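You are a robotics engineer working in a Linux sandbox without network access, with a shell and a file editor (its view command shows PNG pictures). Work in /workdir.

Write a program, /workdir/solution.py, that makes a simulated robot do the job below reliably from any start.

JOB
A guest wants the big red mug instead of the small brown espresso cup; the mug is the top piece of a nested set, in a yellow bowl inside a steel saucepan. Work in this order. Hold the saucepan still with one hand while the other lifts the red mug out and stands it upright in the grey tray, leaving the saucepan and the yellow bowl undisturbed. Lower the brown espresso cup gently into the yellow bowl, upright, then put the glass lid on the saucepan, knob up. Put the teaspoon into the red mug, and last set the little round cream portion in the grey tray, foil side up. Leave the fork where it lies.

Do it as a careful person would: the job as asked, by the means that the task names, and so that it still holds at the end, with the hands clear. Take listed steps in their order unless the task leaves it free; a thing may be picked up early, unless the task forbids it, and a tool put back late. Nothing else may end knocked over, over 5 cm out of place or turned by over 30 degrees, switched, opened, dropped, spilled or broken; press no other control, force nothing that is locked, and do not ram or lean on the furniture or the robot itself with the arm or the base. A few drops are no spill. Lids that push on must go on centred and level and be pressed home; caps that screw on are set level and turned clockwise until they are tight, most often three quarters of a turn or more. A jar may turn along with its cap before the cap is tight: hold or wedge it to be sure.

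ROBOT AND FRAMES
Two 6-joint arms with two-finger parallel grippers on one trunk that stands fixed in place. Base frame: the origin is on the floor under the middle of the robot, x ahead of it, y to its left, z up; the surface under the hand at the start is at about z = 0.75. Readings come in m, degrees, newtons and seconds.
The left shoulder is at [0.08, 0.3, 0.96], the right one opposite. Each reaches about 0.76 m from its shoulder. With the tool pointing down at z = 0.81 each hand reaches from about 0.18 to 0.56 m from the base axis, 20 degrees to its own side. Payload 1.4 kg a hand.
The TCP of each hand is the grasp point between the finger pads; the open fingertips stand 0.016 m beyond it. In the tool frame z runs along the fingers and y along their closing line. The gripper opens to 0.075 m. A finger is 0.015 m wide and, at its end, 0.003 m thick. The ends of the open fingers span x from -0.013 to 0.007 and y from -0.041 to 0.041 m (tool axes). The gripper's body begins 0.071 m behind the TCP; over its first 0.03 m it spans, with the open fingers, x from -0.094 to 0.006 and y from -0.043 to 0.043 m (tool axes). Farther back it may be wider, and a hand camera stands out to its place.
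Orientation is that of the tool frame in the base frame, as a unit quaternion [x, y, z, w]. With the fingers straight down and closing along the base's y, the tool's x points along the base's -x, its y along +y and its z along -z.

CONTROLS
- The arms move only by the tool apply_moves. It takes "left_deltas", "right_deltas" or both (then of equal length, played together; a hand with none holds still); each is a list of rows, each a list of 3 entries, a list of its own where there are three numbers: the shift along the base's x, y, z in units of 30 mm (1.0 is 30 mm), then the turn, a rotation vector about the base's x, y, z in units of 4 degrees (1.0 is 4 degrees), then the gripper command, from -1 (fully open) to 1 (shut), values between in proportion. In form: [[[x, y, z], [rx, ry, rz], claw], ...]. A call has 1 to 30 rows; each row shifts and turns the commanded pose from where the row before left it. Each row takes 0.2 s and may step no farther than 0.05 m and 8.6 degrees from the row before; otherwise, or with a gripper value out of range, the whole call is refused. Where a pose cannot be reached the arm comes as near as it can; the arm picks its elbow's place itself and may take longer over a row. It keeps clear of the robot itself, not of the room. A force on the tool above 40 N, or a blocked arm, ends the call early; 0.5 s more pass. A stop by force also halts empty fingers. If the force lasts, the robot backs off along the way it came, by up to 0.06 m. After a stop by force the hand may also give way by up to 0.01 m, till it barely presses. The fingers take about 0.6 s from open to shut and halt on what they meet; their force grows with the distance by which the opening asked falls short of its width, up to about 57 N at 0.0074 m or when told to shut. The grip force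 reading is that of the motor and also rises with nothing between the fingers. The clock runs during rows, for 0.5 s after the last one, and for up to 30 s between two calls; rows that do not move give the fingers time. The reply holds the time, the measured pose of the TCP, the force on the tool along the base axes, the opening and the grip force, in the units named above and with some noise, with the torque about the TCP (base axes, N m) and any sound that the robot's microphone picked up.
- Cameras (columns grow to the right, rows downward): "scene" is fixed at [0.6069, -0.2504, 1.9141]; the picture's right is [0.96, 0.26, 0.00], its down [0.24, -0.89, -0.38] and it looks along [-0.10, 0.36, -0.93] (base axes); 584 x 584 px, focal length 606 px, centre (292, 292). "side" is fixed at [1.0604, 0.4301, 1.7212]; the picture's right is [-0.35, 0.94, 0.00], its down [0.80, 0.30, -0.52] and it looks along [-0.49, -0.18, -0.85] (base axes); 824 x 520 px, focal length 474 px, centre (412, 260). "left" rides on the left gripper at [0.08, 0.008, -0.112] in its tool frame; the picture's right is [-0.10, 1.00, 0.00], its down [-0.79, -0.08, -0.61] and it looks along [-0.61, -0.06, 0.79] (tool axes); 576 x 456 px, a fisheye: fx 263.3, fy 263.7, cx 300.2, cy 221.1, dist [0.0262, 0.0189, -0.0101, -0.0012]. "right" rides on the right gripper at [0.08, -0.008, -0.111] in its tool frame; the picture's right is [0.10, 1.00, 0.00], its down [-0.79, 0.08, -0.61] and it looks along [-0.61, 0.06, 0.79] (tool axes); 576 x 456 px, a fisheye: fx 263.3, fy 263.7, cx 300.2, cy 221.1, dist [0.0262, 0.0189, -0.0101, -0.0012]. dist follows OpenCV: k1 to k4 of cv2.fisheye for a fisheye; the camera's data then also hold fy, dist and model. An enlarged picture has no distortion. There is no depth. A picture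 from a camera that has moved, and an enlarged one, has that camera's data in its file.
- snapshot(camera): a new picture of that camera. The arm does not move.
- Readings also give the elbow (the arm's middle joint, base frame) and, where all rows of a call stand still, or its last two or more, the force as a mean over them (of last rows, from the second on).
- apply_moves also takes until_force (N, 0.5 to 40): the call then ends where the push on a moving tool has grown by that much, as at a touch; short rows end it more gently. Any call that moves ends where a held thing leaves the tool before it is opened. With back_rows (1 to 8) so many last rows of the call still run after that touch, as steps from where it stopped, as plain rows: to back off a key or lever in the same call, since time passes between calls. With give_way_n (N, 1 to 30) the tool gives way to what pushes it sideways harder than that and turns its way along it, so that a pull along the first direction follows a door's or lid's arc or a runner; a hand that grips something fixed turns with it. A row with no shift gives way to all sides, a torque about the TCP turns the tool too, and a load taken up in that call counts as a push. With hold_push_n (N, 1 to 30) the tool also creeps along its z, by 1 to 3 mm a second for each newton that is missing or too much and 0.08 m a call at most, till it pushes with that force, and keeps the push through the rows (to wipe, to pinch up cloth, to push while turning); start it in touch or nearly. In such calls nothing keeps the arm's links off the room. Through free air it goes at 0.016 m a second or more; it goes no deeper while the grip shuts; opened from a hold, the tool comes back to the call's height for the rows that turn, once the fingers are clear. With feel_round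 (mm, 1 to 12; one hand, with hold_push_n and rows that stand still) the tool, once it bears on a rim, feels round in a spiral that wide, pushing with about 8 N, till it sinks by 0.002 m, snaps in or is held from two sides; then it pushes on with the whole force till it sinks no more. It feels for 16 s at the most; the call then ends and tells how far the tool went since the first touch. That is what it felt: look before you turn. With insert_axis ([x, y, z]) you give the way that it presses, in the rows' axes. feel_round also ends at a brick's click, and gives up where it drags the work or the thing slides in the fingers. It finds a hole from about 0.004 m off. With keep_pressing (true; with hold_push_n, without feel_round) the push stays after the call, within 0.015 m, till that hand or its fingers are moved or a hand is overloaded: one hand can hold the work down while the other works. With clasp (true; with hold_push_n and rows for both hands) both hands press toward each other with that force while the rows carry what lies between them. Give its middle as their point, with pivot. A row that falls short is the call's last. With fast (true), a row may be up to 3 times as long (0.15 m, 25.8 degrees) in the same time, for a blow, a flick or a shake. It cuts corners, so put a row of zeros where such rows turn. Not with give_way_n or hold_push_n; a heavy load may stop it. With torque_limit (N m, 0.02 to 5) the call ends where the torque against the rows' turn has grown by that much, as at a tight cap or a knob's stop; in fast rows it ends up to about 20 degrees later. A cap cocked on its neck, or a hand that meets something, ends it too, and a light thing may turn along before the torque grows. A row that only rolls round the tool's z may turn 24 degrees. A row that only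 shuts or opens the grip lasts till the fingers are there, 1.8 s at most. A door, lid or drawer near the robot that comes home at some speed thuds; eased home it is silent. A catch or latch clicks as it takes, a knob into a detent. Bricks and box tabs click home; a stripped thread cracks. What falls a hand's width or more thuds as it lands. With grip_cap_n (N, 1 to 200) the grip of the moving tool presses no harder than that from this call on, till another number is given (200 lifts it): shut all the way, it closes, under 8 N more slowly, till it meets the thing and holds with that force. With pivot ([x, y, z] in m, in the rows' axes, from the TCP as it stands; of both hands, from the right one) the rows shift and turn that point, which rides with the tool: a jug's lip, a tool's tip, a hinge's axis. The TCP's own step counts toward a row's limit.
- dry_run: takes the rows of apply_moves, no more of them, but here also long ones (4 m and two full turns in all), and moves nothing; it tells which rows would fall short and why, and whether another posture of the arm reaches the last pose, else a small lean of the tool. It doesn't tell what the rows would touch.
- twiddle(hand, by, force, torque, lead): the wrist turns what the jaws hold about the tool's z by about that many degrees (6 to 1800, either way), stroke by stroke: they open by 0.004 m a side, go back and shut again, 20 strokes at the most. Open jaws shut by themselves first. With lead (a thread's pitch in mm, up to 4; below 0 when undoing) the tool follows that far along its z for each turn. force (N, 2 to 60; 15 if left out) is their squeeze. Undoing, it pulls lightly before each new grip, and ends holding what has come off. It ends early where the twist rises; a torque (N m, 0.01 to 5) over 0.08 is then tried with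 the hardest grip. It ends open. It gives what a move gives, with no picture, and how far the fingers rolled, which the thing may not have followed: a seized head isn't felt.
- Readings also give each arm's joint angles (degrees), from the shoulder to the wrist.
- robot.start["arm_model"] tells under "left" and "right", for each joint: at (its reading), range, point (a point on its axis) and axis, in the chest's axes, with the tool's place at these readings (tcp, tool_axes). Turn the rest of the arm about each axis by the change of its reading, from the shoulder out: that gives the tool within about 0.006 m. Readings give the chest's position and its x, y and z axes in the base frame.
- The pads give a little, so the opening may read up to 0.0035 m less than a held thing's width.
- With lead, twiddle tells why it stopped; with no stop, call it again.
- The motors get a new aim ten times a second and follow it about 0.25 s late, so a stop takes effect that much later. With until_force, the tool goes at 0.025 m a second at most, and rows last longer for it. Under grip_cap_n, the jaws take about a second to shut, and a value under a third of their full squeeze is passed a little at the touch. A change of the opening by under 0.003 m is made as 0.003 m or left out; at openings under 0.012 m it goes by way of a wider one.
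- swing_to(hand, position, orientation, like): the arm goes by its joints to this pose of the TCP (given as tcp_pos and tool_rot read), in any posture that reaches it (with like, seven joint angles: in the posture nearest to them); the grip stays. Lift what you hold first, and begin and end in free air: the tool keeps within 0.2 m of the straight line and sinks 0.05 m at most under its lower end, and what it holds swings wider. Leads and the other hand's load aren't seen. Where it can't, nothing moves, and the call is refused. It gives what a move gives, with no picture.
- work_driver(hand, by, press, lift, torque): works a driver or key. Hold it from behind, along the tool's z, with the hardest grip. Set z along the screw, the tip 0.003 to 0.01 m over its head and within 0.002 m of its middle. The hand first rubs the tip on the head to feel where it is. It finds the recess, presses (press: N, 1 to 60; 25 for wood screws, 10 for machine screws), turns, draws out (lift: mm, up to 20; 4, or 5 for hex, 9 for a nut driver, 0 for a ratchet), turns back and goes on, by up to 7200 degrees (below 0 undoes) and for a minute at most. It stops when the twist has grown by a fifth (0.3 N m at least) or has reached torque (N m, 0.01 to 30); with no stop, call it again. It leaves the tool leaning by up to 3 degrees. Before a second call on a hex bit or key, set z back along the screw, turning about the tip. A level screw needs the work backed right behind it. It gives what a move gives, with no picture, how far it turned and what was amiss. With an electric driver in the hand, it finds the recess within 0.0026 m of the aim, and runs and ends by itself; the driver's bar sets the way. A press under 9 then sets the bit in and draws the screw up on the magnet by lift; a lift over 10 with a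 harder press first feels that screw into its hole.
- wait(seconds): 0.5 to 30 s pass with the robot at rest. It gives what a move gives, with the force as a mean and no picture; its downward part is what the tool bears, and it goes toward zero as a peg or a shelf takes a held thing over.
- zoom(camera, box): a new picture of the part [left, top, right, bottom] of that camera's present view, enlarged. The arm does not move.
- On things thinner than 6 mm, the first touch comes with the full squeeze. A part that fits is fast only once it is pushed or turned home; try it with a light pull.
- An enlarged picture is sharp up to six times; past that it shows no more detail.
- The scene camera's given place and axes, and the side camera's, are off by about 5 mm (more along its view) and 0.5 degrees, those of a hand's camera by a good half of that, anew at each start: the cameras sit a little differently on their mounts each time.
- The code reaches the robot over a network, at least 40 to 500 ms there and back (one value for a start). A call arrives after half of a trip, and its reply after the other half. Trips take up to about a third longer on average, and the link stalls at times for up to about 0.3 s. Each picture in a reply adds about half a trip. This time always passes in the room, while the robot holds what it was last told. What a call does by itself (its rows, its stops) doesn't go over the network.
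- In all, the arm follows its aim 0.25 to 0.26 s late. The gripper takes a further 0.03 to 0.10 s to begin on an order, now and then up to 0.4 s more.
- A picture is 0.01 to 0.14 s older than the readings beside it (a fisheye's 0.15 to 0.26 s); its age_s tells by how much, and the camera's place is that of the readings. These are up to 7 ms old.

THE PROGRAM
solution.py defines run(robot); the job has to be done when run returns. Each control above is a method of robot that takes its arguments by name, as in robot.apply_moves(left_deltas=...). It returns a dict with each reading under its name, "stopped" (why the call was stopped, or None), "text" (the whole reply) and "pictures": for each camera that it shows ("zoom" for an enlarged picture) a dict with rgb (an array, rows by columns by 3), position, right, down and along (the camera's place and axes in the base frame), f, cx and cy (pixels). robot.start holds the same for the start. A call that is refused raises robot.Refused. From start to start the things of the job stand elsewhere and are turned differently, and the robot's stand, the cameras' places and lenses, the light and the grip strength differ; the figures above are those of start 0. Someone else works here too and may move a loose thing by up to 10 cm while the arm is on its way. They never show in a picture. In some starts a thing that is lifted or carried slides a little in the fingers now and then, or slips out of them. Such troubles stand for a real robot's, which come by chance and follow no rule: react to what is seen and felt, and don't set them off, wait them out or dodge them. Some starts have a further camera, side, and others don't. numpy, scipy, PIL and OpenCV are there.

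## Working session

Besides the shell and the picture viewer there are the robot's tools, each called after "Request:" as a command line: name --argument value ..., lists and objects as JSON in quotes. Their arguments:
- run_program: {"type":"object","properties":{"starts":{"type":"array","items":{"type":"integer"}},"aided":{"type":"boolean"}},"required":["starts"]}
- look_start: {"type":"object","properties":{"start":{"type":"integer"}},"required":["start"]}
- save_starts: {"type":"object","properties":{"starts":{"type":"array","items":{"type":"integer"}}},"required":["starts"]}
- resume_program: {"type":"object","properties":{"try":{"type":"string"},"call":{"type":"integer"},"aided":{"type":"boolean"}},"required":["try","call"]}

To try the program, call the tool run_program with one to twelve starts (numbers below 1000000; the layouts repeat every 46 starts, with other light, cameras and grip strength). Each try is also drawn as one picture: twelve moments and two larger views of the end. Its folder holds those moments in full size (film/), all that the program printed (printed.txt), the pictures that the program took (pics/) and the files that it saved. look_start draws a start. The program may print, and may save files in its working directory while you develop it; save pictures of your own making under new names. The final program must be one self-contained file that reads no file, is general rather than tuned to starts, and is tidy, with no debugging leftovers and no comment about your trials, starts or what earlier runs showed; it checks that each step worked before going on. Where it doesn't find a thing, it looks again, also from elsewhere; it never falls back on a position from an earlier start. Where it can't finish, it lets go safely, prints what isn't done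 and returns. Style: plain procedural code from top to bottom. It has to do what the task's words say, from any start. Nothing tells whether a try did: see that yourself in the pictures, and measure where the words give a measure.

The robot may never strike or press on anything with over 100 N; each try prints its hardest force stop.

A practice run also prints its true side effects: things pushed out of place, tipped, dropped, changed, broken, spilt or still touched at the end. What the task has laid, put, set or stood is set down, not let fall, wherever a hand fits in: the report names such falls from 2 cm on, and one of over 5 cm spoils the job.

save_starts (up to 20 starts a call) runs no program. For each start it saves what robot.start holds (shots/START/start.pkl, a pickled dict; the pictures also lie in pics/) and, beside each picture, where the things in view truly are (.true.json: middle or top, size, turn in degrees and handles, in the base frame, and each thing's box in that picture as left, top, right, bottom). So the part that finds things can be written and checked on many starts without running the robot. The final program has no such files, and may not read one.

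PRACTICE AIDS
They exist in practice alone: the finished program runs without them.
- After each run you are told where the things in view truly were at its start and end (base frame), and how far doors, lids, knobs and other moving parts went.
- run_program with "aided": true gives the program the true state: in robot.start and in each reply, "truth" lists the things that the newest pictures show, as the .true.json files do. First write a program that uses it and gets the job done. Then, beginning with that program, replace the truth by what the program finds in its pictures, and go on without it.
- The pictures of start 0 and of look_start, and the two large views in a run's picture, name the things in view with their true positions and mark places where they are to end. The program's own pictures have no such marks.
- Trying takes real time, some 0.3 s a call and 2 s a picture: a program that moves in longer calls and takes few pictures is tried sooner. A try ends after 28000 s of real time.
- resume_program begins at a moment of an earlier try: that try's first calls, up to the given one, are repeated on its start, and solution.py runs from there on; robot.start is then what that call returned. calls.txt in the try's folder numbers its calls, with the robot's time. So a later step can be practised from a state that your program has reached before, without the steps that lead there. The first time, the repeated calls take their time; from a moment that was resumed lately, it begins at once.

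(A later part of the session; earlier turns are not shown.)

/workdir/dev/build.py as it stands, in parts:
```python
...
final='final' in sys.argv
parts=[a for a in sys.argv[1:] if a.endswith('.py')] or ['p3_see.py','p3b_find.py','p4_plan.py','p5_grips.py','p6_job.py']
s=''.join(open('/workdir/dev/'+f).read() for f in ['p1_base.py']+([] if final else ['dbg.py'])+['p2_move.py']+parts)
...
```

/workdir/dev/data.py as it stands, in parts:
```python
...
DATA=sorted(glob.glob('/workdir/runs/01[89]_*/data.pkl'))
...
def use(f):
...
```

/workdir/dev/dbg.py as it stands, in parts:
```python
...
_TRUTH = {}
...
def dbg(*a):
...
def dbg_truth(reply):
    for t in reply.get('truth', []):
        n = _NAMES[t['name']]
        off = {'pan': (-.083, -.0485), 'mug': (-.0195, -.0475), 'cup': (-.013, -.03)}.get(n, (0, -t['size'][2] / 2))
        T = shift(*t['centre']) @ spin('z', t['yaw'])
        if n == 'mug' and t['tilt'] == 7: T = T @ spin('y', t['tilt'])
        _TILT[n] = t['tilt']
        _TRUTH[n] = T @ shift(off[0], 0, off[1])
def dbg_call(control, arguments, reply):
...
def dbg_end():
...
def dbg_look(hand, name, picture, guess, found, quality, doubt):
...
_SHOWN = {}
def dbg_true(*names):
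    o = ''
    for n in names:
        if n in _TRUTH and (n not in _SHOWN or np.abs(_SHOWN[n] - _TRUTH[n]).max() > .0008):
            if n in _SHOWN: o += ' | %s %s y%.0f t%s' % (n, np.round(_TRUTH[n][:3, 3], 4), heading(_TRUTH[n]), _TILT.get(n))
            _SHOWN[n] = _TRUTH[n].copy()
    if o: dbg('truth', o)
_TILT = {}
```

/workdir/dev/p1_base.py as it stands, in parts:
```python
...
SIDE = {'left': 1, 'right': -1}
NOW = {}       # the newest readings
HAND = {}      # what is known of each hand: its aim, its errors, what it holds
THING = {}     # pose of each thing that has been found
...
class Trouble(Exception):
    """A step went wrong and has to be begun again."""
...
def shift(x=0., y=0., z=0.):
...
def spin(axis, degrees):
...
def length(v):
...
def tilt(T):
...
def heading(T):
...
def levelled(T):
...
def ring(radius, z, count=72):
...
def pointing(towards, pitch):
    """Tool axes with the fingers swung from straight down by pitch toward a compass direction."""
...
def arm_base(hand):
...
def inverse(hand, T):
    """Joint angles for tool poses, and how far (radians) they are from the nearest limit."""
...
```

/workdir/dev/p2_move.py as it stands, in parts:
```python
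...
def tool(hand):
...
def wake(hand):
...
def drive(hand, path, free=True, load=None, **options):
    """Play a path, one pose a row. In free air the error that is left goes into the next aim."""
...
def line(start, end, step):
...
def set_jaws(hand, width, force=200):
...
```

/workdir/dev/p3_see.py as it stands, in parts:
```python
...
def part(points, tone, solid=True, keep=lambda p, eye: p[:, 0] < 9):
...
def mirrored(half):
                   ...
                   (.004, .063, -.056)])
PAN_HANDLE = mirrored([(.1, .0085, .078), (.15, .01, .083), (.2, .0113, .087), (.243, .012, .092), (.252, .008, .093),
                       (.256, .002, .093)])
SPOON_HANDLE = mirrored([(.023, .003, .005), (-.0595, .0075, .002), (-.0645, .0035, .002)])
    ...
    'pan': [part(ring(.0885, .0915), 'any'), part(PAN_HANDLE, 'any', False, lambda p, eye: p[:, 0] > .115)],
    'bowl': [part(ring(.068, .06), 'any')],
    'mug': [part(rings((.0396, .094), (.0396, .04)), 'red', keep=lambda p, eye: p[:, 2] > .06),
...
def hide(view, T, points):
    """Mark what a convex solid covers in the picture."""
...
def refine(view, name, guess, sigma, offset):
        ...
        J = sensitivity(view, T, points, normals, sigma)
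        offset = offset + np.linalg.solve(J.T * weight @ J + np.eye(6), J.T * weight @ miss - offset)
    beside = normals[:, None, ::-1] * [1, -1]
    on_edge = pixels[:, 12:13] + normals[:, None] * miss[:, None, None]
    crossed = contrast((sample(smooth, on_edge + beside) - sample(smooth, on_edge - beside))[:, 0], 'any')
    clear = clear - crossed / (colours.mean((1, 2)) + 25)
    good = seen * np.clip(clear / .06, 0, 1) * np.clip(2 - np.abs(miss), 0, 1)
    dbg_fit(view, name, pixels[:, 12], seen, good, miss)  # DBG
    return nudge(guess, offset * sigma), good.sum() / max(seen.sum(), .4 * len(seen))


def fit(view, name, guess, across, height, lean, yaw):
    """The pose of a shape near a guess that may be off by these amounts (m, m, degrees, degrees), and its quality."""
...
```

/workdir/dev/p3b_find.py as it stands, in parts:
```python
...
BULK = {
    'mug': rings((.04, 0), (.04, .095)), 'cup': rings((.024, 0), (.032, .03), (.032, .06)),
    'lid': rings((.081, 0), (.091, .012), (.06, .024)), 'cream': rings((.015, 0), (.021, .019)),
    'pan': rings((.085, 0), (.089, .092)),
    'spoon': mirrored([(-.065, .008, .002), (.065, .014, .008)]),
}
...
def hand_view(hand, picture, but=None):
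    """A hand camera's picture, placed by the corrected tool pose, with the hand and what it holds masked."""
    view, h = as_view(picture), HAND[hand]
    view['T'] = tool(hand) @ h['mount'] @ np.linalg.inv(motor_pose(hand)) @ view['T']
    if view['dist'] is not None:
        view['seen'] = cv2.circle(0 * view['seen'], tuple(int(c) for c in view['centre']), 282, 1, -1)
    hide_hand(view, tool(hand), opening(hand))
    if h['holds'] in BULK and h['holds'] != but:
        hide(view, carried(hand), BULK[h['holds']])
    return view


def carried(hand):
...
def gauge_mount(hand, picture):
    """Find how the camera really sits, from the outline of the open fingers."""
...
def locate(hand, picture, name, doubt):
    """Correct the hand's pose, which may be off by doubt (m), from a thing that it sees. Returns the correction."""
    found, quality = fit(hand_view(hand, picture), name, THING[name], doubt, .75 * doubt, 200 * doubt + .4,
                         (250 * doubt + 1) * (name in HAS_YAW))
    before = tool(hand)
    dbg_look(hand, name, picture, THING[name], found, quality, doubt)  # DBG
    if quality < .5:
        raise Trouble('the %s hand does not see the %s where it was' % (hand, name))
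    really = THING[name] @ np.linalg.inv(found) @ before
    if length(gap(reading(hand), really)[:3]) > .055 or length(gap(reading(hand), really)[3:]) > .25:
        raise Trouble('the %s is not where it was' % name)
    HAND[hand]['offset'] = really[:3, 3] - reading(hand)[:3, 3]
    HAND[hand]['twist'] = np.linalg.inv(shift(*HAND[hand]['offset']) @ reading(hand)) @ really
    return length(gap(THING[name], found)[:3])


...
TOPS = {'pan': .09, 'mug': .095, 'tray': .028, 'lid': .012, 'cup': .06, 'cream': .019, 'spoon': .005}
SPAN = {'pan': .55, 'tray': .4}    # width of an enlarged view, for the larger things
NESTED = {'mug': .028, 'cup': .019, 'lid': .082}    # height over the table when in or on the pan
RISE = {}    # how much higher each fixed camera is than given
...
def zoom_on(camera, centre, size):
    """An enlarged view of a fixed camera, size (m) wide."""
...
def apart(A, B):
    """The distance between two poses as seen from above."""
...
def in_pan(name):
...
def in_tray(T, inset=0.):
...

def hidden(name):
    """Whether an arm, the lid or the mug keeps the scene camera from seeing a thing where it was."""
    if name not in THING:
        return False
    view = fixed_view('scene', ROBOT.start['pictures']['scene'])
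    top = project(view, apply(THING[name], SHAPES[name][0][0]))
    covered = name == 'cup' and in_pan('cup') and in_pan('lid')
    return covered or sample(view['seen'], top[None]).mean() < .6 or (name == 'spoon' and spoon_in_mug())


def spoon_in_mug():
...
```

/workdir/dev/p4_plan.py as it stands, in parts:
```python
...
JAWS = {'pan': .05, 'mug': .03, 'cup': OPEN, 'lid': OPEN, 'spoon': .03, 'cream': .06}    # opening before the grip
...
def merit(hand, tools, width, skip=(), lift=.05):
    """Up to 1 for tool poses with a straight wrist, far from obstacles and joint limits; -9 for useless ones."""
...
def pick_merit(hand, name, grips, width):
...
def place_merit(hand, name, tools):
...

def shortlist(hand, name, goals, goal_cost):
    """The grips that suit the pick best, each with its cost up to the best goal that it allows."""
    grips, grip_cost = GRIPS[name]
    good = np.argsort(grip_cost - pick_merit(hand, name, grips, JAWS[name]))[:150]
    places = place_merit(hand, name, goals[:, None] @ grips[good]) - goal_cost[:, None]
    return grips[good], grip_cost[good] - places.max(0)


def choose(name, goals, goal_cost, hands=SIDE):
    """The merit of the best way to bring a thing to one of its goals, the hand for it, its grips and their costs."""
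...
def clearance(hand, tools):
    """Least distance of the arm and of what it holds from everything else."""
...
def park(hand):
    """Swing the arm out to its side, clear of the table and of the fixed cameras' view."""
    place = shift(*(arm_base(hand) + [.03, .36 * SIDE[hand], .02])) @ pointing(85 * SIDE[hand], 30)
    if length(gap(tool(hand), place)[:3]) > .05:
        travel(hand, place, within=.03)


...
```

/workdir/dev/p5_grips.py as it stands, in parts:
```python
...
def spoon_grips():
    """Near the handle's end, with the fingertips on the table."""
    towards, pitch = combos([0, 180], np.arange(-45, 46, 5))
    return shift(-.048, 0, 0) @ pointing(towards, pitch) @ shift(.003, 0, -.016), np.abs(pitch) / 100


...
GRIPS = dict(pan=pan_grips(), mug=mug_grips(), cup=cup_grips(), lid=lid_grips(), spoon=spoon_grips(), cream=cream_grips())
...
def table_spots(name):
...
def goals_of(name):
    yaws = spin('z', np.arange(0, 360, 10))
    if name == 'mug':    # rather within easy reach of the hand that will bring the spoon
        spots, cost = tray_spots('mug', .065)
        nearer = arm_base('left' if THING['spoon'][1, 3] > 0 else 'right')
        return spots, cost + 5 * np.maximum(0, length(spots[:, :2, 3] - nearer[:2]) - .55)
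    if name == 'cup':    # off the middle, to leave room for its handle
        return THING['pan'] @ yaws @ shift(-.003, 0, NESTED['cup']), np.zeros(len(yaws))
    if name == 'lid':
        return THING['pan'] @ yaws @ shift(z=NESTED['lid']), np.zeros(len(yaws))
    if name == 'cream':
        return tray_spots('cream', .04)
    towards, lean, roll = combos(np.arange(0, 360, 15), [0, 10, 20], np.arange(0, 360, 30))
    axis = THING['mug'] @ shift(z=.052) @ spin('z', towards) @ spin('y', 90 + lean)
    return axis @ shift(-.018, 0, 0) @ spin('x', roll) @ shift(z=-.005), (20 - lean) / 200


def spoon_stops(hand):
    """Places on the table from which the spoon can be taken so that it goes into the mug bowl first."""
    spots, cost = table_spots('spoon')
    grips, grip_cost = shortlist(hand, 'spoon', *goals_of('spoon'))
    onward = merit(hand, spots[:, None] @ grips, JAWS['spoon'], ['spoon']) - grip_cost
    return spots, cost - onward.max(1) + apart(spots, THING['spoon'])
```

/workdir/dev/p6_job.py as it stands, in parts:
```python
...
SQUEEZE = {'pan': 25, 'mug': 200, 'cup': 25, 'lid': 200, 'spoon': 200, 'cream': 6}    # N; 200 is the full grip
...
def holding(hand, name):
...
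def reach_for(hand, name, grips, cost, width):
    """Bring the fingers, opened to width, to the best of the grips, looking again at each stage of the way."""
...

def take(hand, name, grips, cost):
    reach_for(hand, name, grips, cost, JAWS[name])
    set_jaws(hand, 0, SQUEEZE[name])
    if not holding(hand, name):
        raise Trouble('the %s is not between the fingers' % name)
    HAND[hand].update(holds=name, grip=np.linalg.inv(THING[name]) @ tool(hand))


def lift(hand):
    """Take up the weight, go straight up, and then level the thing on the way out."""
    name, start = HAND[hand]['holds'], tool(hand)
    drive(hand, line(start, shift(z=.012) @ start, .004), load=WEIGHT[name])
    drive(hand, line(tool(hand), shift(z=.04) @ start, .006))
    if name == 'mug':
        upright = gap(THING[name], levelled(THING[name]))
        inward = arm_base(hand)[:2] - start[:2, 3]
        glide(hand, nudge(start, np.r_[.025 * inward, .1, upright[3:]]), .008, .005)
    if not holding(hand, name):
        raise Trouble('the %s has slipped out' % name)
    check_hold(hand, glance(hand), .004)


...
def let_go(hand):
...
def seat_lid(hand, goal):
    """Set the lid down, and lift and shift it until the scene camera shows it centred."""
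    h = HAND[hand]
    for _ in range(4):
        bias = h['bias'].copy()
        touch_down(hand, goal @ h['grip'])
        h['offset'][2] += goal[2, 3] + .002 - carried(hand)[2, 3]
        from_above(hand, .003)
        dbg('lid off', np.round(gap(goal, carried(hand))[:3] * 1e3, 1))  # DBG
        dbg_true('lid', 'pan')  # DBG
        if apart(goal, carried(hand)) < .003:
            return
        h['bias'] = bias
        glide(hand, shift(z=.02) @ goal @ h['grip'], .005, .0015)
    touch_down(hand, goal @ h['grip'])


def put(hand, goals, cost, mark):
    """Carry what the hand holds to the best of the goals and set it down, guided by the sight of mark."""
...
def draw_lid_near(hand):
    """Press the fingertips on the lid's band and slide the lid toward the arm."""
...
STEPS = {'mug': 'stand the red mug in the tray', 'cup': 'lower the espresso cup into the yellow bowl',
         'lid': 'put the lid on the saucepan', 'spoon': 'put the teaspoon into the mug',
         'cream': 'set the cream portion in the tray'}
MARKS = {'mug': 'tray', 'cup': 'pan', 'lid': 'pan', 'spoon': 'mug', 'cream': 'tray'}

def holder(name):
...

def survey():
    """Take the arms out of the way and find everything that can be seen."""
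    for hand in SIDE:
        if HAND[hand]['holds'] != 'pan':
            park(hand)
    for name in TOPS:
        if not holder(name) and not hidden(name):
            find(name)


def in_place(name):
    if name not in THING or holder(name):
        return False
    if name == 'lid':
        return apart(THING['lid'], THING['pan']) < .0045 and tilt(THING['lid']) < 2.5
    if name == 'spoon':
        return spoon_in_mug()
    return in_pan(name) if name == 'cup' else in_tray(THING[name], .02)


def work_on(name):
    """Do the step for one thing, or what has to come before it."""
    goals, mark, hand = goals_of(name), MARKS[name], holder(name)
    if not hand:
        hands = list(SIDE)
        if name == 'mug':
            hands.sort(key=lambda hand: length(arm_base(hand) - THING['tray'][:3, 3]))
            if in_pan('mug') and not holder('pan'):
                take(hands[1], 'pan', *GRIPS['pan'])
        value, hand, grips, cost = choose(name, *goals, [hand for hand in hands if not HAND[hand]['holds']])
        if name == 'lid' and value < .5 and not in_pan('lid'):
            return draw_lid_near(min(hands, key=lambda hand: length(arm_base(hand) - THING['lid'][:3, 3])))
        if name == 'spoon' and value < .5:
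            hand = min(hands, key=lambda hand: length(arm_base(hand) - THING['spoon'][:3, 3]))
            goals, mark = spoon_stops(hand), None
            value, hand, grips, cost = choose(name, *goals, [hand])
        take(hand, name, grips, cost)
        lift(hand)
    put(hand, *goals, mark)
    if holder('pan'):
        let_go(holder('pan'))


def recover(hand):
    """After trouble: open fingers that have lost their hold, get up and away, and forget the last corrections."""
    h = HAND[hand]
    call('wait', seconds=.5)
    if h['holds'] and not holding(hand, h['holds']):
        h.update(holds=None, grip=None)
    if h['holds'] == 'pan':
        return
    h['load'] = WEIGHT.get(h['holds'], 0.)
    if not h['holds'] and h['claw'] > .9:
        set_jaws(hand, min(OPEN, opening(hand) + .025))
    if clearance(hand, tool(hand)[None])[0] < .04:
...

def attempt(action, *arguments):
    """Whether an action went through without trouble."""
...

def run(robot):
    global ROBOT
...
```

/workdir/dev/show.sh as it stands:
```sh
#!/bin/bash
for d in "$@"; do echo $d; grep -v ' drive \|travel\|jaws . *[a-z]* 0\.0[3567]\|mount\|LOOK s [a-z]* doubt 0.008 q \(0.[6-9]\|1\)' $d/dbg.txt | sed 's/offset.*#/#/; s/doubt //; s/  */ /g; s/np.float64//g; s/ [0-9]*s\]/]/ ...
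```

View /tmp/a.jpg

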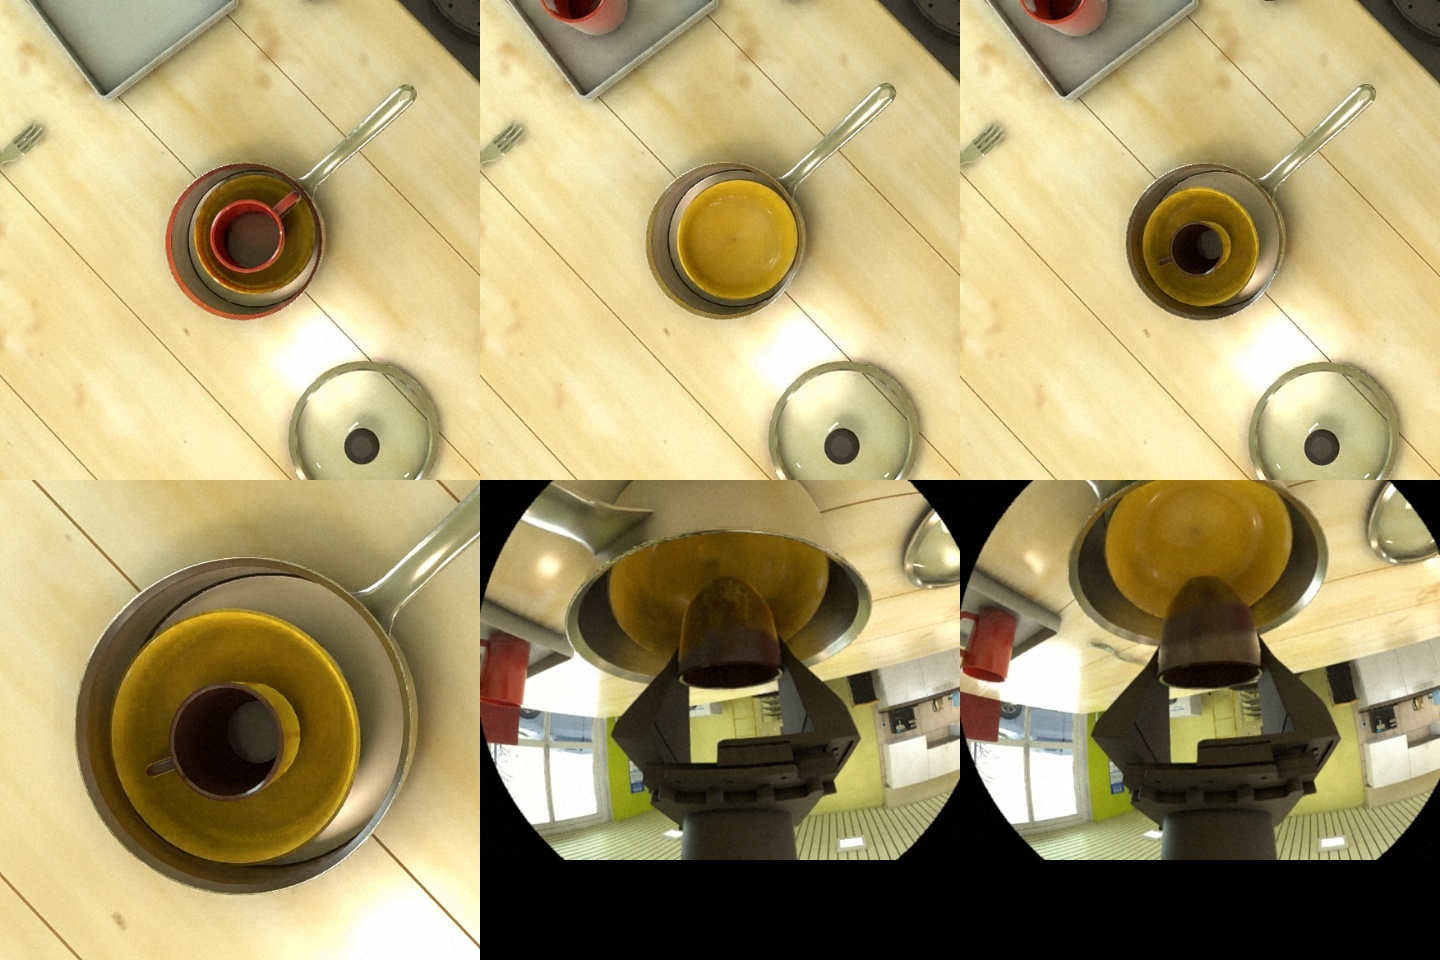

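```bash
cd /workdir; grep -n 'LOOK l pan\|HOLD l lid\|LOOK l lid' runs/020_start[12]/dbg.txt | sed 's/offset.*#/#/; s/doubt //; s/  */ /g; s/runs.020_start//' | cut -c1-110 | sed -n '5,22p;48,70p'; python3 - <<'E'
import cv2,numpy as np
fs=['runs/020_start2/pics/%s.png'%n for n in('197_left','215_left')]
cv2.imwrite('/tmp/a.jpg',np.hstack([cv2.imread(f) for f in fs]))
E
```

```text
1/dbg.txt:164:[145 246s] LOOK l pan 0.014 q 0.97 [9. 0.9 3.4] [ 1.3 -2.8 -0.5] #46
1/dbg.txt:169:[149 251s] LOOK l pan 0.005 q 0.94 [ 0.5 -0.1 0.8] [0.2 0.4 0.1] #48
1/dbg.txt:173:[152 255s] LOOK l pan 0.005 q 0.95 [ 0.3 -0.6 -0.4] [-0. -0.1 -1.2] #50
1/dbg.txt:204:[177 297s] LOOK l lid 0.014 q 0.88 [-4.9 3.6 4.7] [-0.4 -0.2 0. ] #58
1/dbg.txt:209:[181 302s] LOOK l lid 0.004 q 0.79 [ 0.1 0. -0.3] [0. 0.3 0. ] #59
1/dbg.txt:211:[183 304s] LOOK l lid 0.004 q 0.77 [2.4 0.5 0.8] [ 0.2 -0.7 -0. ] #60
1/dbg.txt:213:[185 307s] LOOK l lid 0.004 q 0.86 [-0.3 -0.5 0.7] [-0. 0.1 0. ] #61
1/dbg.txt:221:[193 318s] HOLD l lid 0.004 q 0.87 [-0.2 0.6 -0.1] [-0.1 -0. -0. ] #62
1/dbg.txt:226:[197 327s] HOLD l lid 0.003 q 0.80 [0. 0.3 0.6] [-0. -0.1 0. ] #63
1/dbg.txt:227:[197 327s] LOOK l pan 0.014 q 0.68 [-2.3 -0.8 1. ] [ 0.4 0.7 -0. ] #64
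1/dbg.txt:231:[201 332s] HOLD l lid 0.003 q 0.74 [-0. -0.1 -0.1] [ 0.1 0.1 -0. ] #65
1/dbg.txt:232:[201 332s] LOOK l pan 0.005 q 0.74 [ 0.1 0.5 -0.8] [ 0.5 -0.3 0.1] #66
1/dbg.txt:233:[202 332s] LOOK l lid 0.006 q 0.92 [ 1.4 -0.3 0. ] [-0.6 -0.1 -0. ] #67
1/dbg.txt:239:[207 340s] LOOK l lid 0.003 q 0.93 [ 0.7 -0.3 0. ] [-1. -0.6 -0. ] #68
1/dbg.txt:261:[224 374s] LOOK l lid 0.014 q 0.81 [ 2.9 -1.2 -1.7] [-0.2 0.8 -0. ] #75
1/dbg.txt:267:[229 380s] LOOK l lid 0.004 q 0.79 [-0.5 -0.2 -0.3] [ 0. -0. -0.] #76
1/dbg.txt:269:[231 383s] LOOK l lid 0.004 q 0.86 [-0.4 0.6 -1.2] [ 0.1 -0.1 -0. ] #77
1/dbg.txt:272:[234 387s] LOOK l lid 0.004 q 0.86 [ 0.1 -0.8 0.7] [-0. -0.2 0. ] #78
2/dbg.txt:238:[212 464s] HOLD l lid 0.003 q 0.73 [ 0.1 -0. 0.1] [ 0.1 0.1 -0. ] #77
2/dbg.txt:239:[212 464s] LOOK l pan 0.014 q 0.36 [ 3.1 -3.5 5.7] [-0.1 1.1 -0. ] #78
```

View /tmp/a.jpg

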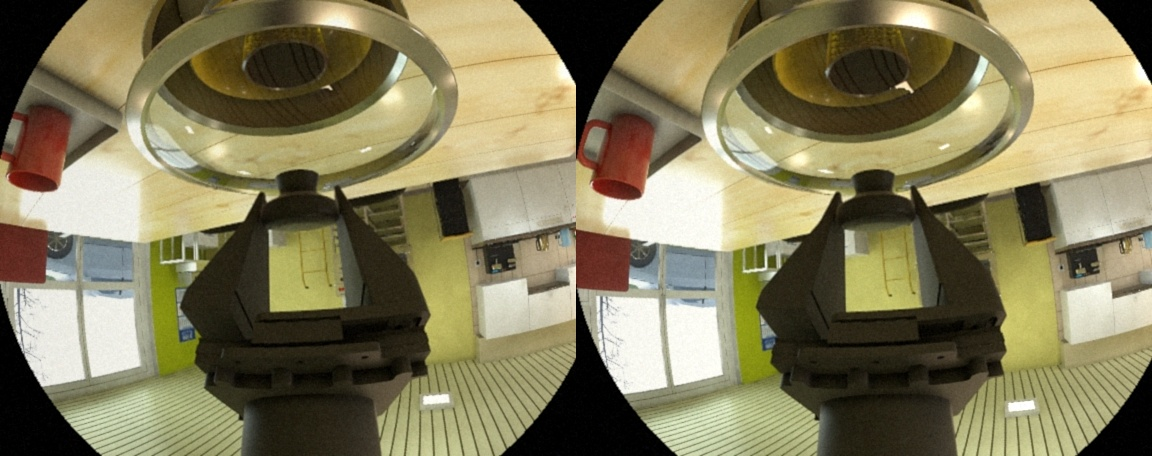

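```bash
cd /workdir; rm -rf dev_old2; cp -r dev dev_old2; python3 - <<'E'
def sub(f,a,b,n=1):
    s=open('dev/'+f).read(); assert s.count(a)>=1,(f,a); assert n!=1 or s.count(a)==1,(f,a,s.count(a)); open('dev/'+f,'w').write(s.replace(a,b))
sub('p3_see.py',"(.243, .012, .092), (.252, .008, .093),\n                       (.256, .002, .093)","(.248, .012, .092), (.257, .008, .093),\n                       (.261, .002, .093)")
sub('p3_see.py',"part(ring(.068, .06), 'any')","part(ring(.069, .059), 'yellow')")
sub('p3_see.py',"max(seen.sum(), .4 * len(seen))","max(seen.sum(), .3 * len(seen))")
sub('p3b_find.py',"""    if h['holds'] in BULK and h['holds'] != but:
        hide(view, carried(hand), BULK[h['holds']])
""","""    if h['holds'] == 'lid' != but:    # only its band: the glass is clear
        for T in carried(hand) @ spin('z', np.arange(0, 360, 20)):
            hide(view, T, mirrored([(.075, .014, 0), (.09, .016, .012), (.077, .014, .015)]))
    elif h['holds'] in BULK and h['holds'] != but:
        hide(view, carried(hand), BULK[h['holds']])
""")
sub('p3b_find.py',"""    if quality < .5:
        raise Trouble('the %s hand does not see the %s where it was' % (hand, name))
""","""    if quality < (.5 if doubt > .01 else .3):
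        raise Trouble('the %s hand does not see the %s where it was' % (hand, name))
    if quality < .5:    # partly covered from so near
        return 0.
""")
sub('p3b_find.py',"NESTED = {'mug': .028, 'cup': .019, 'lid': .082}","NESTED = {'mug': .028, 'cup': .017, 'lid': .087}")
sub('p3b_find.py',"def hidden(name):","""def bowl_lean():
    \"\"\"The level part of the bowl's axis: on its narrow foot the bowl leans against the pan's wall.\"\"\"
    foot = THING['pan'] @ shift(z=.005)
    found, quality = fit(zoom_on('scene', foot[:3, 3] + [0, 0, .06], .26), 'bowl', foot, .001, .001, 9, 0)
    dbg_look('scene', 'bowl', None, foot, found, quality, .014)  # DBG
    if quality < .5:
        raise Trouble('the bowl is not to be seen in the pan')
    return found[:3, 2] * [1, 1, 0]


def hidden(name):""")
sub('p5_grips.py',"""    if name == 'cup':    # off the middle, to leave room for its handle
        return THING['pan'] @ yaws @ shift(-.003, 0, NESTED['cup']), np.zeros(len(yaws))
""","""    if name == 'cup':    # at the bowl's lowest place, with the handle on the low side, so that the bowl does not roll
        lean = bowl_lean()
        spots = shift(*.04 * lean) @ THING['pan'] @ yaws @ shift(z=NESTED['cup'])
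        return spots, (length(lean) - spots[:, :3, 0] @ lean) ** 2 * 6
""")
sub('p5_grips.py','''"""Near the handle's end, with the fingertips on the table."""''','''"""Near the handle's end, with the fingertips just over the table."""''')
sub('p5_grips.py',"return shift(-.048, 0, 0) @ pointing(towards, pitch) @ shift(.003, 0, -.016), np.abs(pitch) / 100",
 "tips = shift(-.048, 0, .002 + .005 * np.abs(np.sin(np.radians(pitch))))\n    return tips @ pointing(towards, pitch) @ shift(.003, 0, -.016), np.abs(pitch) / 100")
sub('p5_grips.py','''def spoon_stops(hand):
    """Places on the table from which the spoon can be taken so that it goes into the mug bowl first."""
    spots, cost = table_spots('spoon')
    grips, grip_cost = shortlist(hand, 'spoon', *goals_of('spoon'))
    onward = merit(hand, spots[:, None] @ grips, JAWS['spoon'], ['spoon']) - grip_cost
    return spots, cost - onward.max(1) + apart(spots, THING['spoon'])
''','''def stops(name, goals):
    """Places on the table where a thing can be set down to be taken again, with a grip that suits its goals."""
    spots, cost = table_spots(name)
    onward = []
    for hand in SIDE:
        grips, grip_cost = shortlist(hand, name, *goals, None)
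        onward.append((merit(hand, spots[:, None] @ grips, JAWS[name], [name]) - grip_cost).max(1))
    return spots, cost - np.max(onward, 0) + apart(spots, THING[name])
''')
sub('p4_plan.py','''def shortlist(hand, name, goals, goal_cost):
    """The grips that suit the pick best, each with its cost up to the best goal that it allows."""
    grips, grip_cost = GRIPS[name]
    good = np.argsort(grip_cost - pick_merit(hand, name, grips, JAWS[name]))[:150]
''','''def shortlist(hand, name, goals, goal_cost, where_it_lies=True):
    """The grips that suit the pick best, each with its cost up to the best goal that it allows."""
    grips, grip_cost = GRIPS[name]
    good = np.argsort(grip_cost - pick_merit(hand, name, grips, JAWS[name]))[:150]
    if not where_it_lies:
        good = np.random.default_rng(0).permutation(len(grips))[:40]
''')
sub('p5_grips.py',"shortlist(hand, name, *goals, None)","shortlist(hand, name, *goals, False)")
sub('p4_plan.py','''    """Swing the arm out to its side, clear of the table and of the fixed cameras' view."""
    place = shift(*(arm_base(hand) + [.03, .36 * SIDE[hand], .02])) @ pointing(85 * SIDE[hand], 30)
''','''    """Swing the arm out to its side, clear of the fixed cameras' view. What it holds stays over the table."""
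    base, now = arm_base(hand), tool(hand)
    place = shift(*(base + [.03, .36 * SIDE[hand], .02])) @ pointing(85 * SIDE[hand], 30)
    if HAND[hand]['holds']:
        swing = 30 * SIDE[hand] - np.degrees(inverse(hand, now)[0][0])
        places = shift(*base) @ spin('z', swing) @ shift(*-base) @ shift(z=np.arange(0, .15, .01)) @ now
        place = places[np.minimum(clearance(hand, places), .03).argmax()]
''')
s=open('dev/p6_job.py').read()
a=s.index("def take(hand"); b=s.index("def lift(hand")
s=s[:a]+'''def take(hand, name, grips, cost):
    reach_for(hand, name, grips, cost, JAWS[name])
    if name == 'spoon':    # so flat that the fingertips have to rest on the table
        drive(hand, line(tool(hand), shift(z=-.009) @ tool(hand), .003), free=False)
    if name == 'pan':    # meet the handle slowly, or the mug rocks
        set_jaws(hand, 0, 5)
    set_jaws(hand, 0, SQUEEZE[name])
    if not holding(hand, name):
        raise Trouble('the %s is not between the fingers' % name)
    HAND[hand].update(holds=name, grip=np.linalg.inv(THING[name]) @ tool(hand))


'''+s[b:]
s=s.replace("if apart(goal, carried(hand)) < .003:","if apart(goal, carried(hand)) < .004:").replace("goal[2, 3] + .002 - carried","goal[2, 3] - carried")
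s=s.replace("apart(THING['lid'], THING['pan']) < .0045 and tilt(THING['lid']) < 2.5","apart(THING['lid'], THING['pan']) < .006 and tilt(THING['lid']) < 3.5")
a=s.index("def survey():"); b=s.index("def in_place(")
s=s[:a]+'''def survey():
    """Take the arms out of the way and look for everything that can be seen. What isn't found is forgotten."""
    for hand in SIDE:
        if HAND[hand]['holds'] != 'pan' and not attempt(park, hand):
            attempt(recover, hand)
    for name in TOPS:
        if not holder(name) and not hidden(name) and not attempt(find, name):
            THING.pop(name, None)
            if name in ('pan', 'tray'):
                return


'''+s[b:]
a=s.index("def in_place("); b=s.index("def recover(")
s=s[:a]+'''def in_place(name):
    if not {name, MARKS[name]} <= set(THING) or holder(name):
        return False
    if name == 'lid':
        return apart(THING['lid'], THING['pan']) < .006 and tilt(THING['lid']) < 3.5
    if name == 'spoon':
        return spoon_in_mug()
    return in_pan(name) if name == 'cup' else in_tray(THING[name], .02)


def work_on(name):
    """Do the step for one thing, or what has to come before it."""
    if not {name, MARKS[name], 'pan', 'tray'} <= set(THING):
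        raise Trouble('not all that the step needs has been found')
    goals, hand = goals_of(name), holder(name)
    if not hand:
        by_distance = sorted(SIDE, key=lambda hand: apart(shift(*arm_base(hand)), THING['tray' if name == 'mug' else name]))
        if name == 'mug' and in_pan('mug') and not holder('pan'):
            take(by_distance[1], 'pan', *GRIPS['pan'])
        free = [hand for hand in SIDE if not HAND[hand]['holds']]
        value, hand, grips, cost = choose(name, *goals, free)
        if name == 'lid' and (value < .5 or apart(shift(*arm_base(hand)), THING['lid']) > LID_REACH) and not in_pan('lid'):
            return draw_lid_near(by_distance[0])
        if value < (.4 if name == 'spoon' else -5):
            value, hand, grips, cost = choose(name, *stops(name, goals), free)
        take(hand, name, grips, cost)
        lift(hand)
    if place_merit(hand, name, goals[0] @ HAND[hand]['grip']).max() > 0:
        put(hand, *goals, MARKS[name])
    else:
        put(hand, *stops(name, goals), None)
    if holder('pan'):
        let_go(holder('pan'))


'''+s[b:]
s=s.replace("MARKS = {","LID_REACH = .735    # a lid farther than this from the arm's base is first drawn nearer\nMARKS = {")
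a=s.index("def run(robot)")
s=s[:a]+'''def empty(hand):
    """Set down whatever the hand still holds on a free part of the table, and take the arm away."""
    name = HAND[hand]['holds']
    if name and name != 'pan':
        attempt(put, hand, *table_spots(name), None)
    if HAND[hand]['holds']:
        let_go(hand)
    park(hand)


def run(robot):
    global ROBOT
    ROBOT = robot
    NOW.update(robot.start)
    for hand in SIDE:
        wake(hand)
        gauge_mount(hand, robot.start['pictures'][hand])
    tries = dict.fromkeys(STEPS, 0)
    while True:
        survey()
        dbg_true(*TOPS, 'bowl')  # DBG
        dbg_end()  # DBG
        to_do = [name for name in STEPS if not in_place(name)]
        if not to_do or tries[to_do[0]] == TRIES:
            break
        tries[to_do[0]] += 1
        dbg('=====', to_do[0])  # DBG
        if not attempt(work_on, to_do[0]):
            for hand in SIDE:
                attempt(recover, hand)
    for hand in SIDE:
        attempt(empty, hand)
    for name in to_do:
        print('Not done:', STEPS[name])
'''
s=s.replace("LID_REACH = .735","TRIES = 4    # for each step\nLID_REACH = .735")
open('dev/p6_job.py','w').write(s)
sub('dbg.py',"        _TRUTH[n] = T @ shift(off[0], 0, off[1])","        _TRUTH[n] = T @ shift(off[0], 0, off[1])")
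sub('dbg.py',"np.abs(_SHOWN[n] - _TRUTH[n]).max() > .0008","np.abs(_SHOWN[n] - _TRUTH[n])[:, 3].max() > .0015")
sub('dbg.py',"o += ' | %s %s y%.0f t%s' % (n, np.round(_TRUTH[n][:3, 3], 4), heading(_TRUTH[n]), _TILT.get(n))","o += ' | %s %s y%.0f t%s' % (n, np.round(_TRUTH[n][:3, 3], 4), heading(_TRUTH[n]), _TILT.get(n))")
E
cat > dev/show.py <<'E'
import sys,re,glob
lvl=1 if '-v' in sys.argv else 0
for d in [a for a in sys.argv[1:] if a[0]!='-']:
    print('##',d.split('/')[-1]); out=[]
    try: L=open(d+'/dbg.txt').read().split('\n')
    except: print('no dbg'); continue
    for l in L:
        m=re.match(r'\[(\d+) (\d+)s\] +(.*)',l)
        if not m: continue
        k,t,b=m.groups(); b=re.sub(r' +',' ',b.replace('np.float64','')).replace('[ ','[').replace(' ]',']').replace('0.','.',0)
        w=b.split()[0]
        if w in('drive','mount','travel'): continue
        if w=='jaws':
            x=b.split()
            if float(x[2])!=0 or not lvl: continue
            b='jaws %s'%x[3]
        if w in('LOOK','HOLD'):
            x=b.split(); doubt=float(x[4]); q=float(x[6]); v=[float(u) for u in re.findall(r'-?\d+\.\d*',b.split('q')[1].split('offset')[0])[1:]]
            big=max(abs(u) for u in v[:3]); rot=max(abs(u) for u in v[3:])
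            odd=q<.55 or (x[1]!='s' and big>doubt*1400+1) or (x[1]=='s' and big>6) or (w=='HOLD' and rot>6)
            if not(odd or (lvl and x[1]!='s')): continue
            b='%s %s %s d%d q%.2f %s/%s %s'%(w[0],x[1],x[2],doubt*1e3,q,','.join('%.0f'%u for u in v[:3]),','.join('%.0f'%u for u in v[3:]),x[-1])
        if w in('grip','put'):
            v=float(b.split('value ')[1].split()[0])
            if v>.3 and not lvl: continue
        if w=='choose' and not lvl and max(float(u) for u in re.findall(r'\((-?\d+\.\d+)\)',b))>.45: continue
        if w=='touched' and not lvl and abs(float(b.split()[-1]))<6: continue
        if w=='=====': out.append('\n=%s[%s %ss]'%(b.split()[1],k,t)); continue
        if w=='TROUBLE': b='TROUBLE[%s] '%k+b[8:]
        out.append(re.sub(r'(?<![\d.])0\.','.',b)[:230]+';')
    print(' '.join(out), 'END',t)
E
python3 dev/build.py; cat > /tmp/b6.py <<'E'
exec(open('/workdir/dev/env.py').read()); exec(open('/workdir/dev/data.py').read()); exec(open('/workdir/dev/p6_job.py').read())
for f in DATA[int(sys.argv[1])::2]:
    d=use(f); RISE.clear(); o=f.split('start')[1][:3]+'=%d'%(int(f.split('start')[1][:3])%46); t0=time.time()
    for n in TOPS: THING[n]=levelled(d['truth'][n])
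    bowl_lean=lambda: np.array([-.24,0,0])
    v,h,g,c=choose('mug',*goals_of('mug'),['right']); G,cg=goals_of('mug'); b=(pick_merit(h,'mug',g,.03)-c).argmax()
    THING['mug']=G[(place_merit(h,'mug',G@g[b])-cg).argmax()]; o+=' || %.1f'%v
    for n in('cup','lid','spoon','cream'):
        G=goals_of(n); v,h,g,c=choose(n,*G); o+=' %s%.1f'%(h[0],v)
        if n=='cup':
            b=(pick_merit(h,n,g,JAWS[n])-c).argmax(); THING[n]=G[0][(place_merit(h,n,G[0]@g[b])-G[1]).argmax()]; o+='(y%.0f)'%heading(THING[n])
        if n=='lid': THING[n]=goals_of(n)[0][0]
        if v<.4 and n!='lid': t1=time.time(); o+='(relay %.1f %.0fs)'%(choose(n,*stops(n,G))[0],time.time()-t1)
    print(o.replace('0.','.'),'%.0fs'%(time.time()-t0),flush=True)
E
(python3 /tmp/b6.py 0 > /tmp/o0 2>&1 & python3 /tmp/b6.py 1 > /tmp/o1 2>&1; wait); cat /tmp/o0 /tmp/o1
```

```text
1400 lines
460=0 || 1.4 l1.5(y140) l1.1 l1.8 r.9 1s
462=2 || .5 l.6(y-80) l1.7 l1.8 r1.1 1s
464=4 || 1.1 l1.4(y140) l1.6 l.8 r.8 1s
466=6 || 1.1 l.9(y-100) l1.3 l1.3 r.6 1s
468=8 || 1.1 l1.8(y170) l1.3 l.4(relay 3.4 0s) r1.1 1s
470=10 || .9 l1.7(y160) l1.7 l1.8 r1.1 1s
472=12 || 1.3 l1.7(y-170) l1.7 l1.2 r1.1 1s
479=19 || .8 l1.0(y-80) l1.7 l-8.2(relay 3.2 0s) r.8 2s
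482=22 || .8 l.9(y-80) l1.7 l-8.2(relay 3.0 0s) r1.1 1s
488=28 || .4 l1.6(y160) l1.7 l1.4 r.3(relay 2.3 1s) 2s
493=33 || 1.5 l1.8(y170) l1.1 r-8.2(relay 2.2 0s) r-8.9(relay 1.8 1s) 3s
499=39 || 1.2 l1.7(y160) l1.7 l-8.2(relay 3.4 0s) r1.2 1s
461=1 || .4 l1.2(y140) l1.5 l1.8 l.9 1s
463=3 || 1.1 l1.6(y170) l.7 l1.7 r1.1 1s
465=5 || .4 l1.7(y170) l1.7 l1.8 r1.1 1s
467=7 || 1.0 l.9(y-100) l1.0 l1.6 r1.2 1s
469=9 || .8 l.9(y-100) l1.7 l1.8 r1.2 1s
471=11 || .5 l1.7(y160) l1.3 l1.6 r1.1 1s
477=17 || 1.0 l1.8(y180) l1.7 l-8.2(relay 2.8 0s) r.9 1s
480=20 || 1.4 l1.8(y180) l1.3 l1.8 r1.1 1s
485=25 || .9 l1.5(y180) l-8.0 l1.8 r1.1 1s
492=32 || 1.2 l1.8(y180) l1.6 l-.4(relay 2.9 0s) r1.1 2s
496=36 || .7 l1.7(y160) l-8.0 l1.7 r1.0 1s
503=43 || .9 l1.7(y160) l.9 l.6 r1.0 1s
```

Request:
run_program --starts '[10,19,25,5]' --aided true

```text
start 10: the program ran to its end; ended at 527 s after 295 calls; force stops 1, the hardest at 47 N; side effects: none; picture: runs/021_start10/film.png
truly, at the start (base frame, m): saucepan middle [0.467, 0.13, 0.799], turned 180.0 degrees; red mug middle [0.526, 0.13, 0.823], turned -180.0 degrees; spoon tray middle [0.431, -0.281, 0.764], turned 89.0 degrees; yellow bowl middle [0.544, 0.13, 0.785], turned -180.0 degrees; espresso cup middle [0.337, 0.435, 0.78], turned 173.0 degrees; saucepan lid middle [0.666, 0.362, 0.779], turned 30.0 degrees; teaspoon middle [0.447, 0.357, 0.755], turned -117.0 degrees; cream portion middle [0.268, -0.059, 0.759], turned 90.0 degrees; fork middle [0.75, -0.15, 0.756], turned -180.0 degrees
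truly, at the end (base frame, m): saucepan middle [0.466, 0.13, 0.799], turned -180.0 degrees; red mug middle [0.42, -0.254, 0.802], turned 148.0 degrees; spoon tray middle [0.431, -0.281, 0.764], turned 89.0 degrees; yellow bowl middle [0.545, 0.133, 0.785], turned -177.0 degrees; espresso cup middle [0.533, 0.144, 0.795], turned 134.0 degrees; saucepan lid middle [0.549, 0.131, 0.865], turned 1.0 degrees; teaspoon middle [0.532, 0.344, 0.755], turned -78.0 degrees; cream portion middle [0.268, -0.059, 0.759], turned 90.0 degrees
Trouble: the spoon is not between the fingers
Trouble: stopped in row 2 (left hand): the held thing left the tool; the commanded pose is now the measured one
Trouble: the spoon is not between the fingers
Trouble: stopped in row 3 (left hand): the held thing left the tool; the commanded pose is now the measured one
Not done: put the teaspoon into the mug
Not done: set the cream portion in the tray

start 19: the program ran to its end; ended at 671 s after 397 calls; force stops 2, the hardest at 40 N; side effects: none; picture: runs/021_start19/film.png
truly, at the start (base frame, m): saucepan middle [0.467, 0.18, 0.799], turned 180.0 degrees; red mug middle [0.526, 0.18, 0.823], turned -180.0 degrees; spoon tray middle [0.41, -0.235, 0.764], turned 107.0 degrees; yellow bowl middle [0.544, 0.18, 0.785], turned -180.0 degrees; espresso cup middle [0.462, 0.354, 0.78], turned 0.0 degrees; saucepan lid middle [0.68, 0.422, 0.779], turned -62.0 degrees; teaspoon middle [0.294, 0.465, 0.755], turned 21.0 degrees; cream portion middle [0.248, 0.092, 0.759], turned 27.0 degrees; fork middle [0.75, -0.1, 0.756], turned -180.0 degrees
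truly, at the end (base frame, m): saucepan middle [0.467, 0.181, 0.799], turned 180.0 degrees; red mug middle [0.401, -0.219, 0.802], turned 173.0 degrees; spoon tray middle [0.417, -0.24, 0.764], turned 110.0 degrees; yellow bowl middle [0.55, 0.186, 0.785], turned -173.0 degrees; espresso cup middle [0.55, 0.204, 0.796], turned 77.0 degrees; saucepan lid middle [0.55, 0.18, 0.865], turned -84.0 degrees; teaspoon middle [0.425, -0.224, 0.812], turned 123.0 degrees; cream portion middle [0.363, -0.287, 0.763], turned -50.0 degrees
Trouble: the spoon is not between the fingers
Trouble: stopped in row 3 (right hand): the force on the tool passed its limit at 40 N (the readings are from after the stop); the commanded pose is now the measured one
Trouble: the cream is not between the fingers

start 25: the program ran to its end; ended at 436 s after 269 calls; force stops 0; side effects: none; picture: runs/021_start25/film.png
truly, at the start (base frame, m): saucepan middle [0.467, 0.13, 0.799], turned 180.0 degrees; red mug middle [0.526, 0.13, 0.823], turned -180.0 degrees; spoon tray middle [0.458, -0.26, 0.764], turned 110.0 degrees; yellow bowl middle [0.544, 0.13, 0.785], turned -180.0 degrees; espresso cup middle [0.475, 0.43, 0.78], turned -53.0 degrees; saucepan lid middle [0.818, 0.35, 0.779], turned -11.0 degrees; teaspoon middle [0.315, 0.349, 0.755], turned 168.0 degrees; cream portion middle [0.413, -0.006, 0.759], turned 170.0 degrees; fork middle [0.75, -0.15, 0.756], turned -180.0 degrees
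truly, at the end (base frame, m): saucepan middle [0.466, 0.131, 0.799], turned 179.0 degrees; red mug middle [0.441, -0.243, 0.802], turned 176.0 degrees; spoon tray middle [0.458, -0.26, 0.764], turned 110.0 degrees; yellow bowl middle [0.545, 0.134, 0.785], turned -175.0 degrees; espresso cup middle [0.528, 0.136, 0.796], turned -168.0 degrees; saucepan lid middle [0.822, 0.35, 0.779], turned -11.0 degrees; teaspoon middle [0.315, 0.349, 0.755], turned 168.0 degrees; cream portion middle [0.413, -0.006, 0.759], turned 170.0 degrees
Not done: put the lid on the saucepan
Not done: put the teaspoon into the mug
Not done: set the cream portion in the tray

start 5: the program ran to its end; ended at 561 s after 324 calls; force stops 0; side effects: none; picture: runs/021_start5/film.png
truly, at the start (base frame, m): saucepan middle [0.467, 0.18, 0.799], turned 180.0 degrees; red mug middle [0.526, 0.18, 0.823], turned -180.0 degrees; spoon tray middle [0.492, -0.242, 0.764], turned 140.0 degrees; yellow bowl middle [0.544, 0.18, 0.785], turned -180.0 degrees; espresso cup middle [0.54, 0.425, 0.78], turned 116.0 degrees; saucepan lid middle [0.73, 0.45, 0.779], turned -180.0 degrees; teaspoon middle [0.323, 0.479, 0.755], turned -158.0 degrees; cream portion middle [0.301, 0.039, 0.759], turned 95.0 degrees; fork middle [0.75, -0.1, 0.756], turned -180.0 degrees
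truly, at the end (base frame, m): saucepan middle [0.466, 0.181, 0.799], turned 180.0 degrees; red mug middle [0.497, -0.23, 0.802], turned -168.0 degrees; spoon tray middle [0.492, -0.242, 0.764], turned 140.0 degrees; yellow bowl middle [0.545, 0.184, 0.785], turned -175.0 degrees; espresso cup middle [0.53, 0.196, 0.795], turned 141.0 degrees; saucepan lid middle [0.551, 0.181, 0.866], turned 151.0 degrees; teaspoon middle [0.348, -0.082, 0.755], turned 46.0 degrees; cream portion middle [0.301, 0.039, 0.759], turned 95.0 degrees
Trouble: the left hand does not see the spoon where it was
Trouble: stopped in row 5 (left hand): the held thing left the tool; the commanded pose is now the measured one
Trouble: the right hand does not see the mug where it was
Trouble: the right hand does not see the mug where it was
Not done: put the teaspoon into the mug
Not done: set the cream portion in the tray
```

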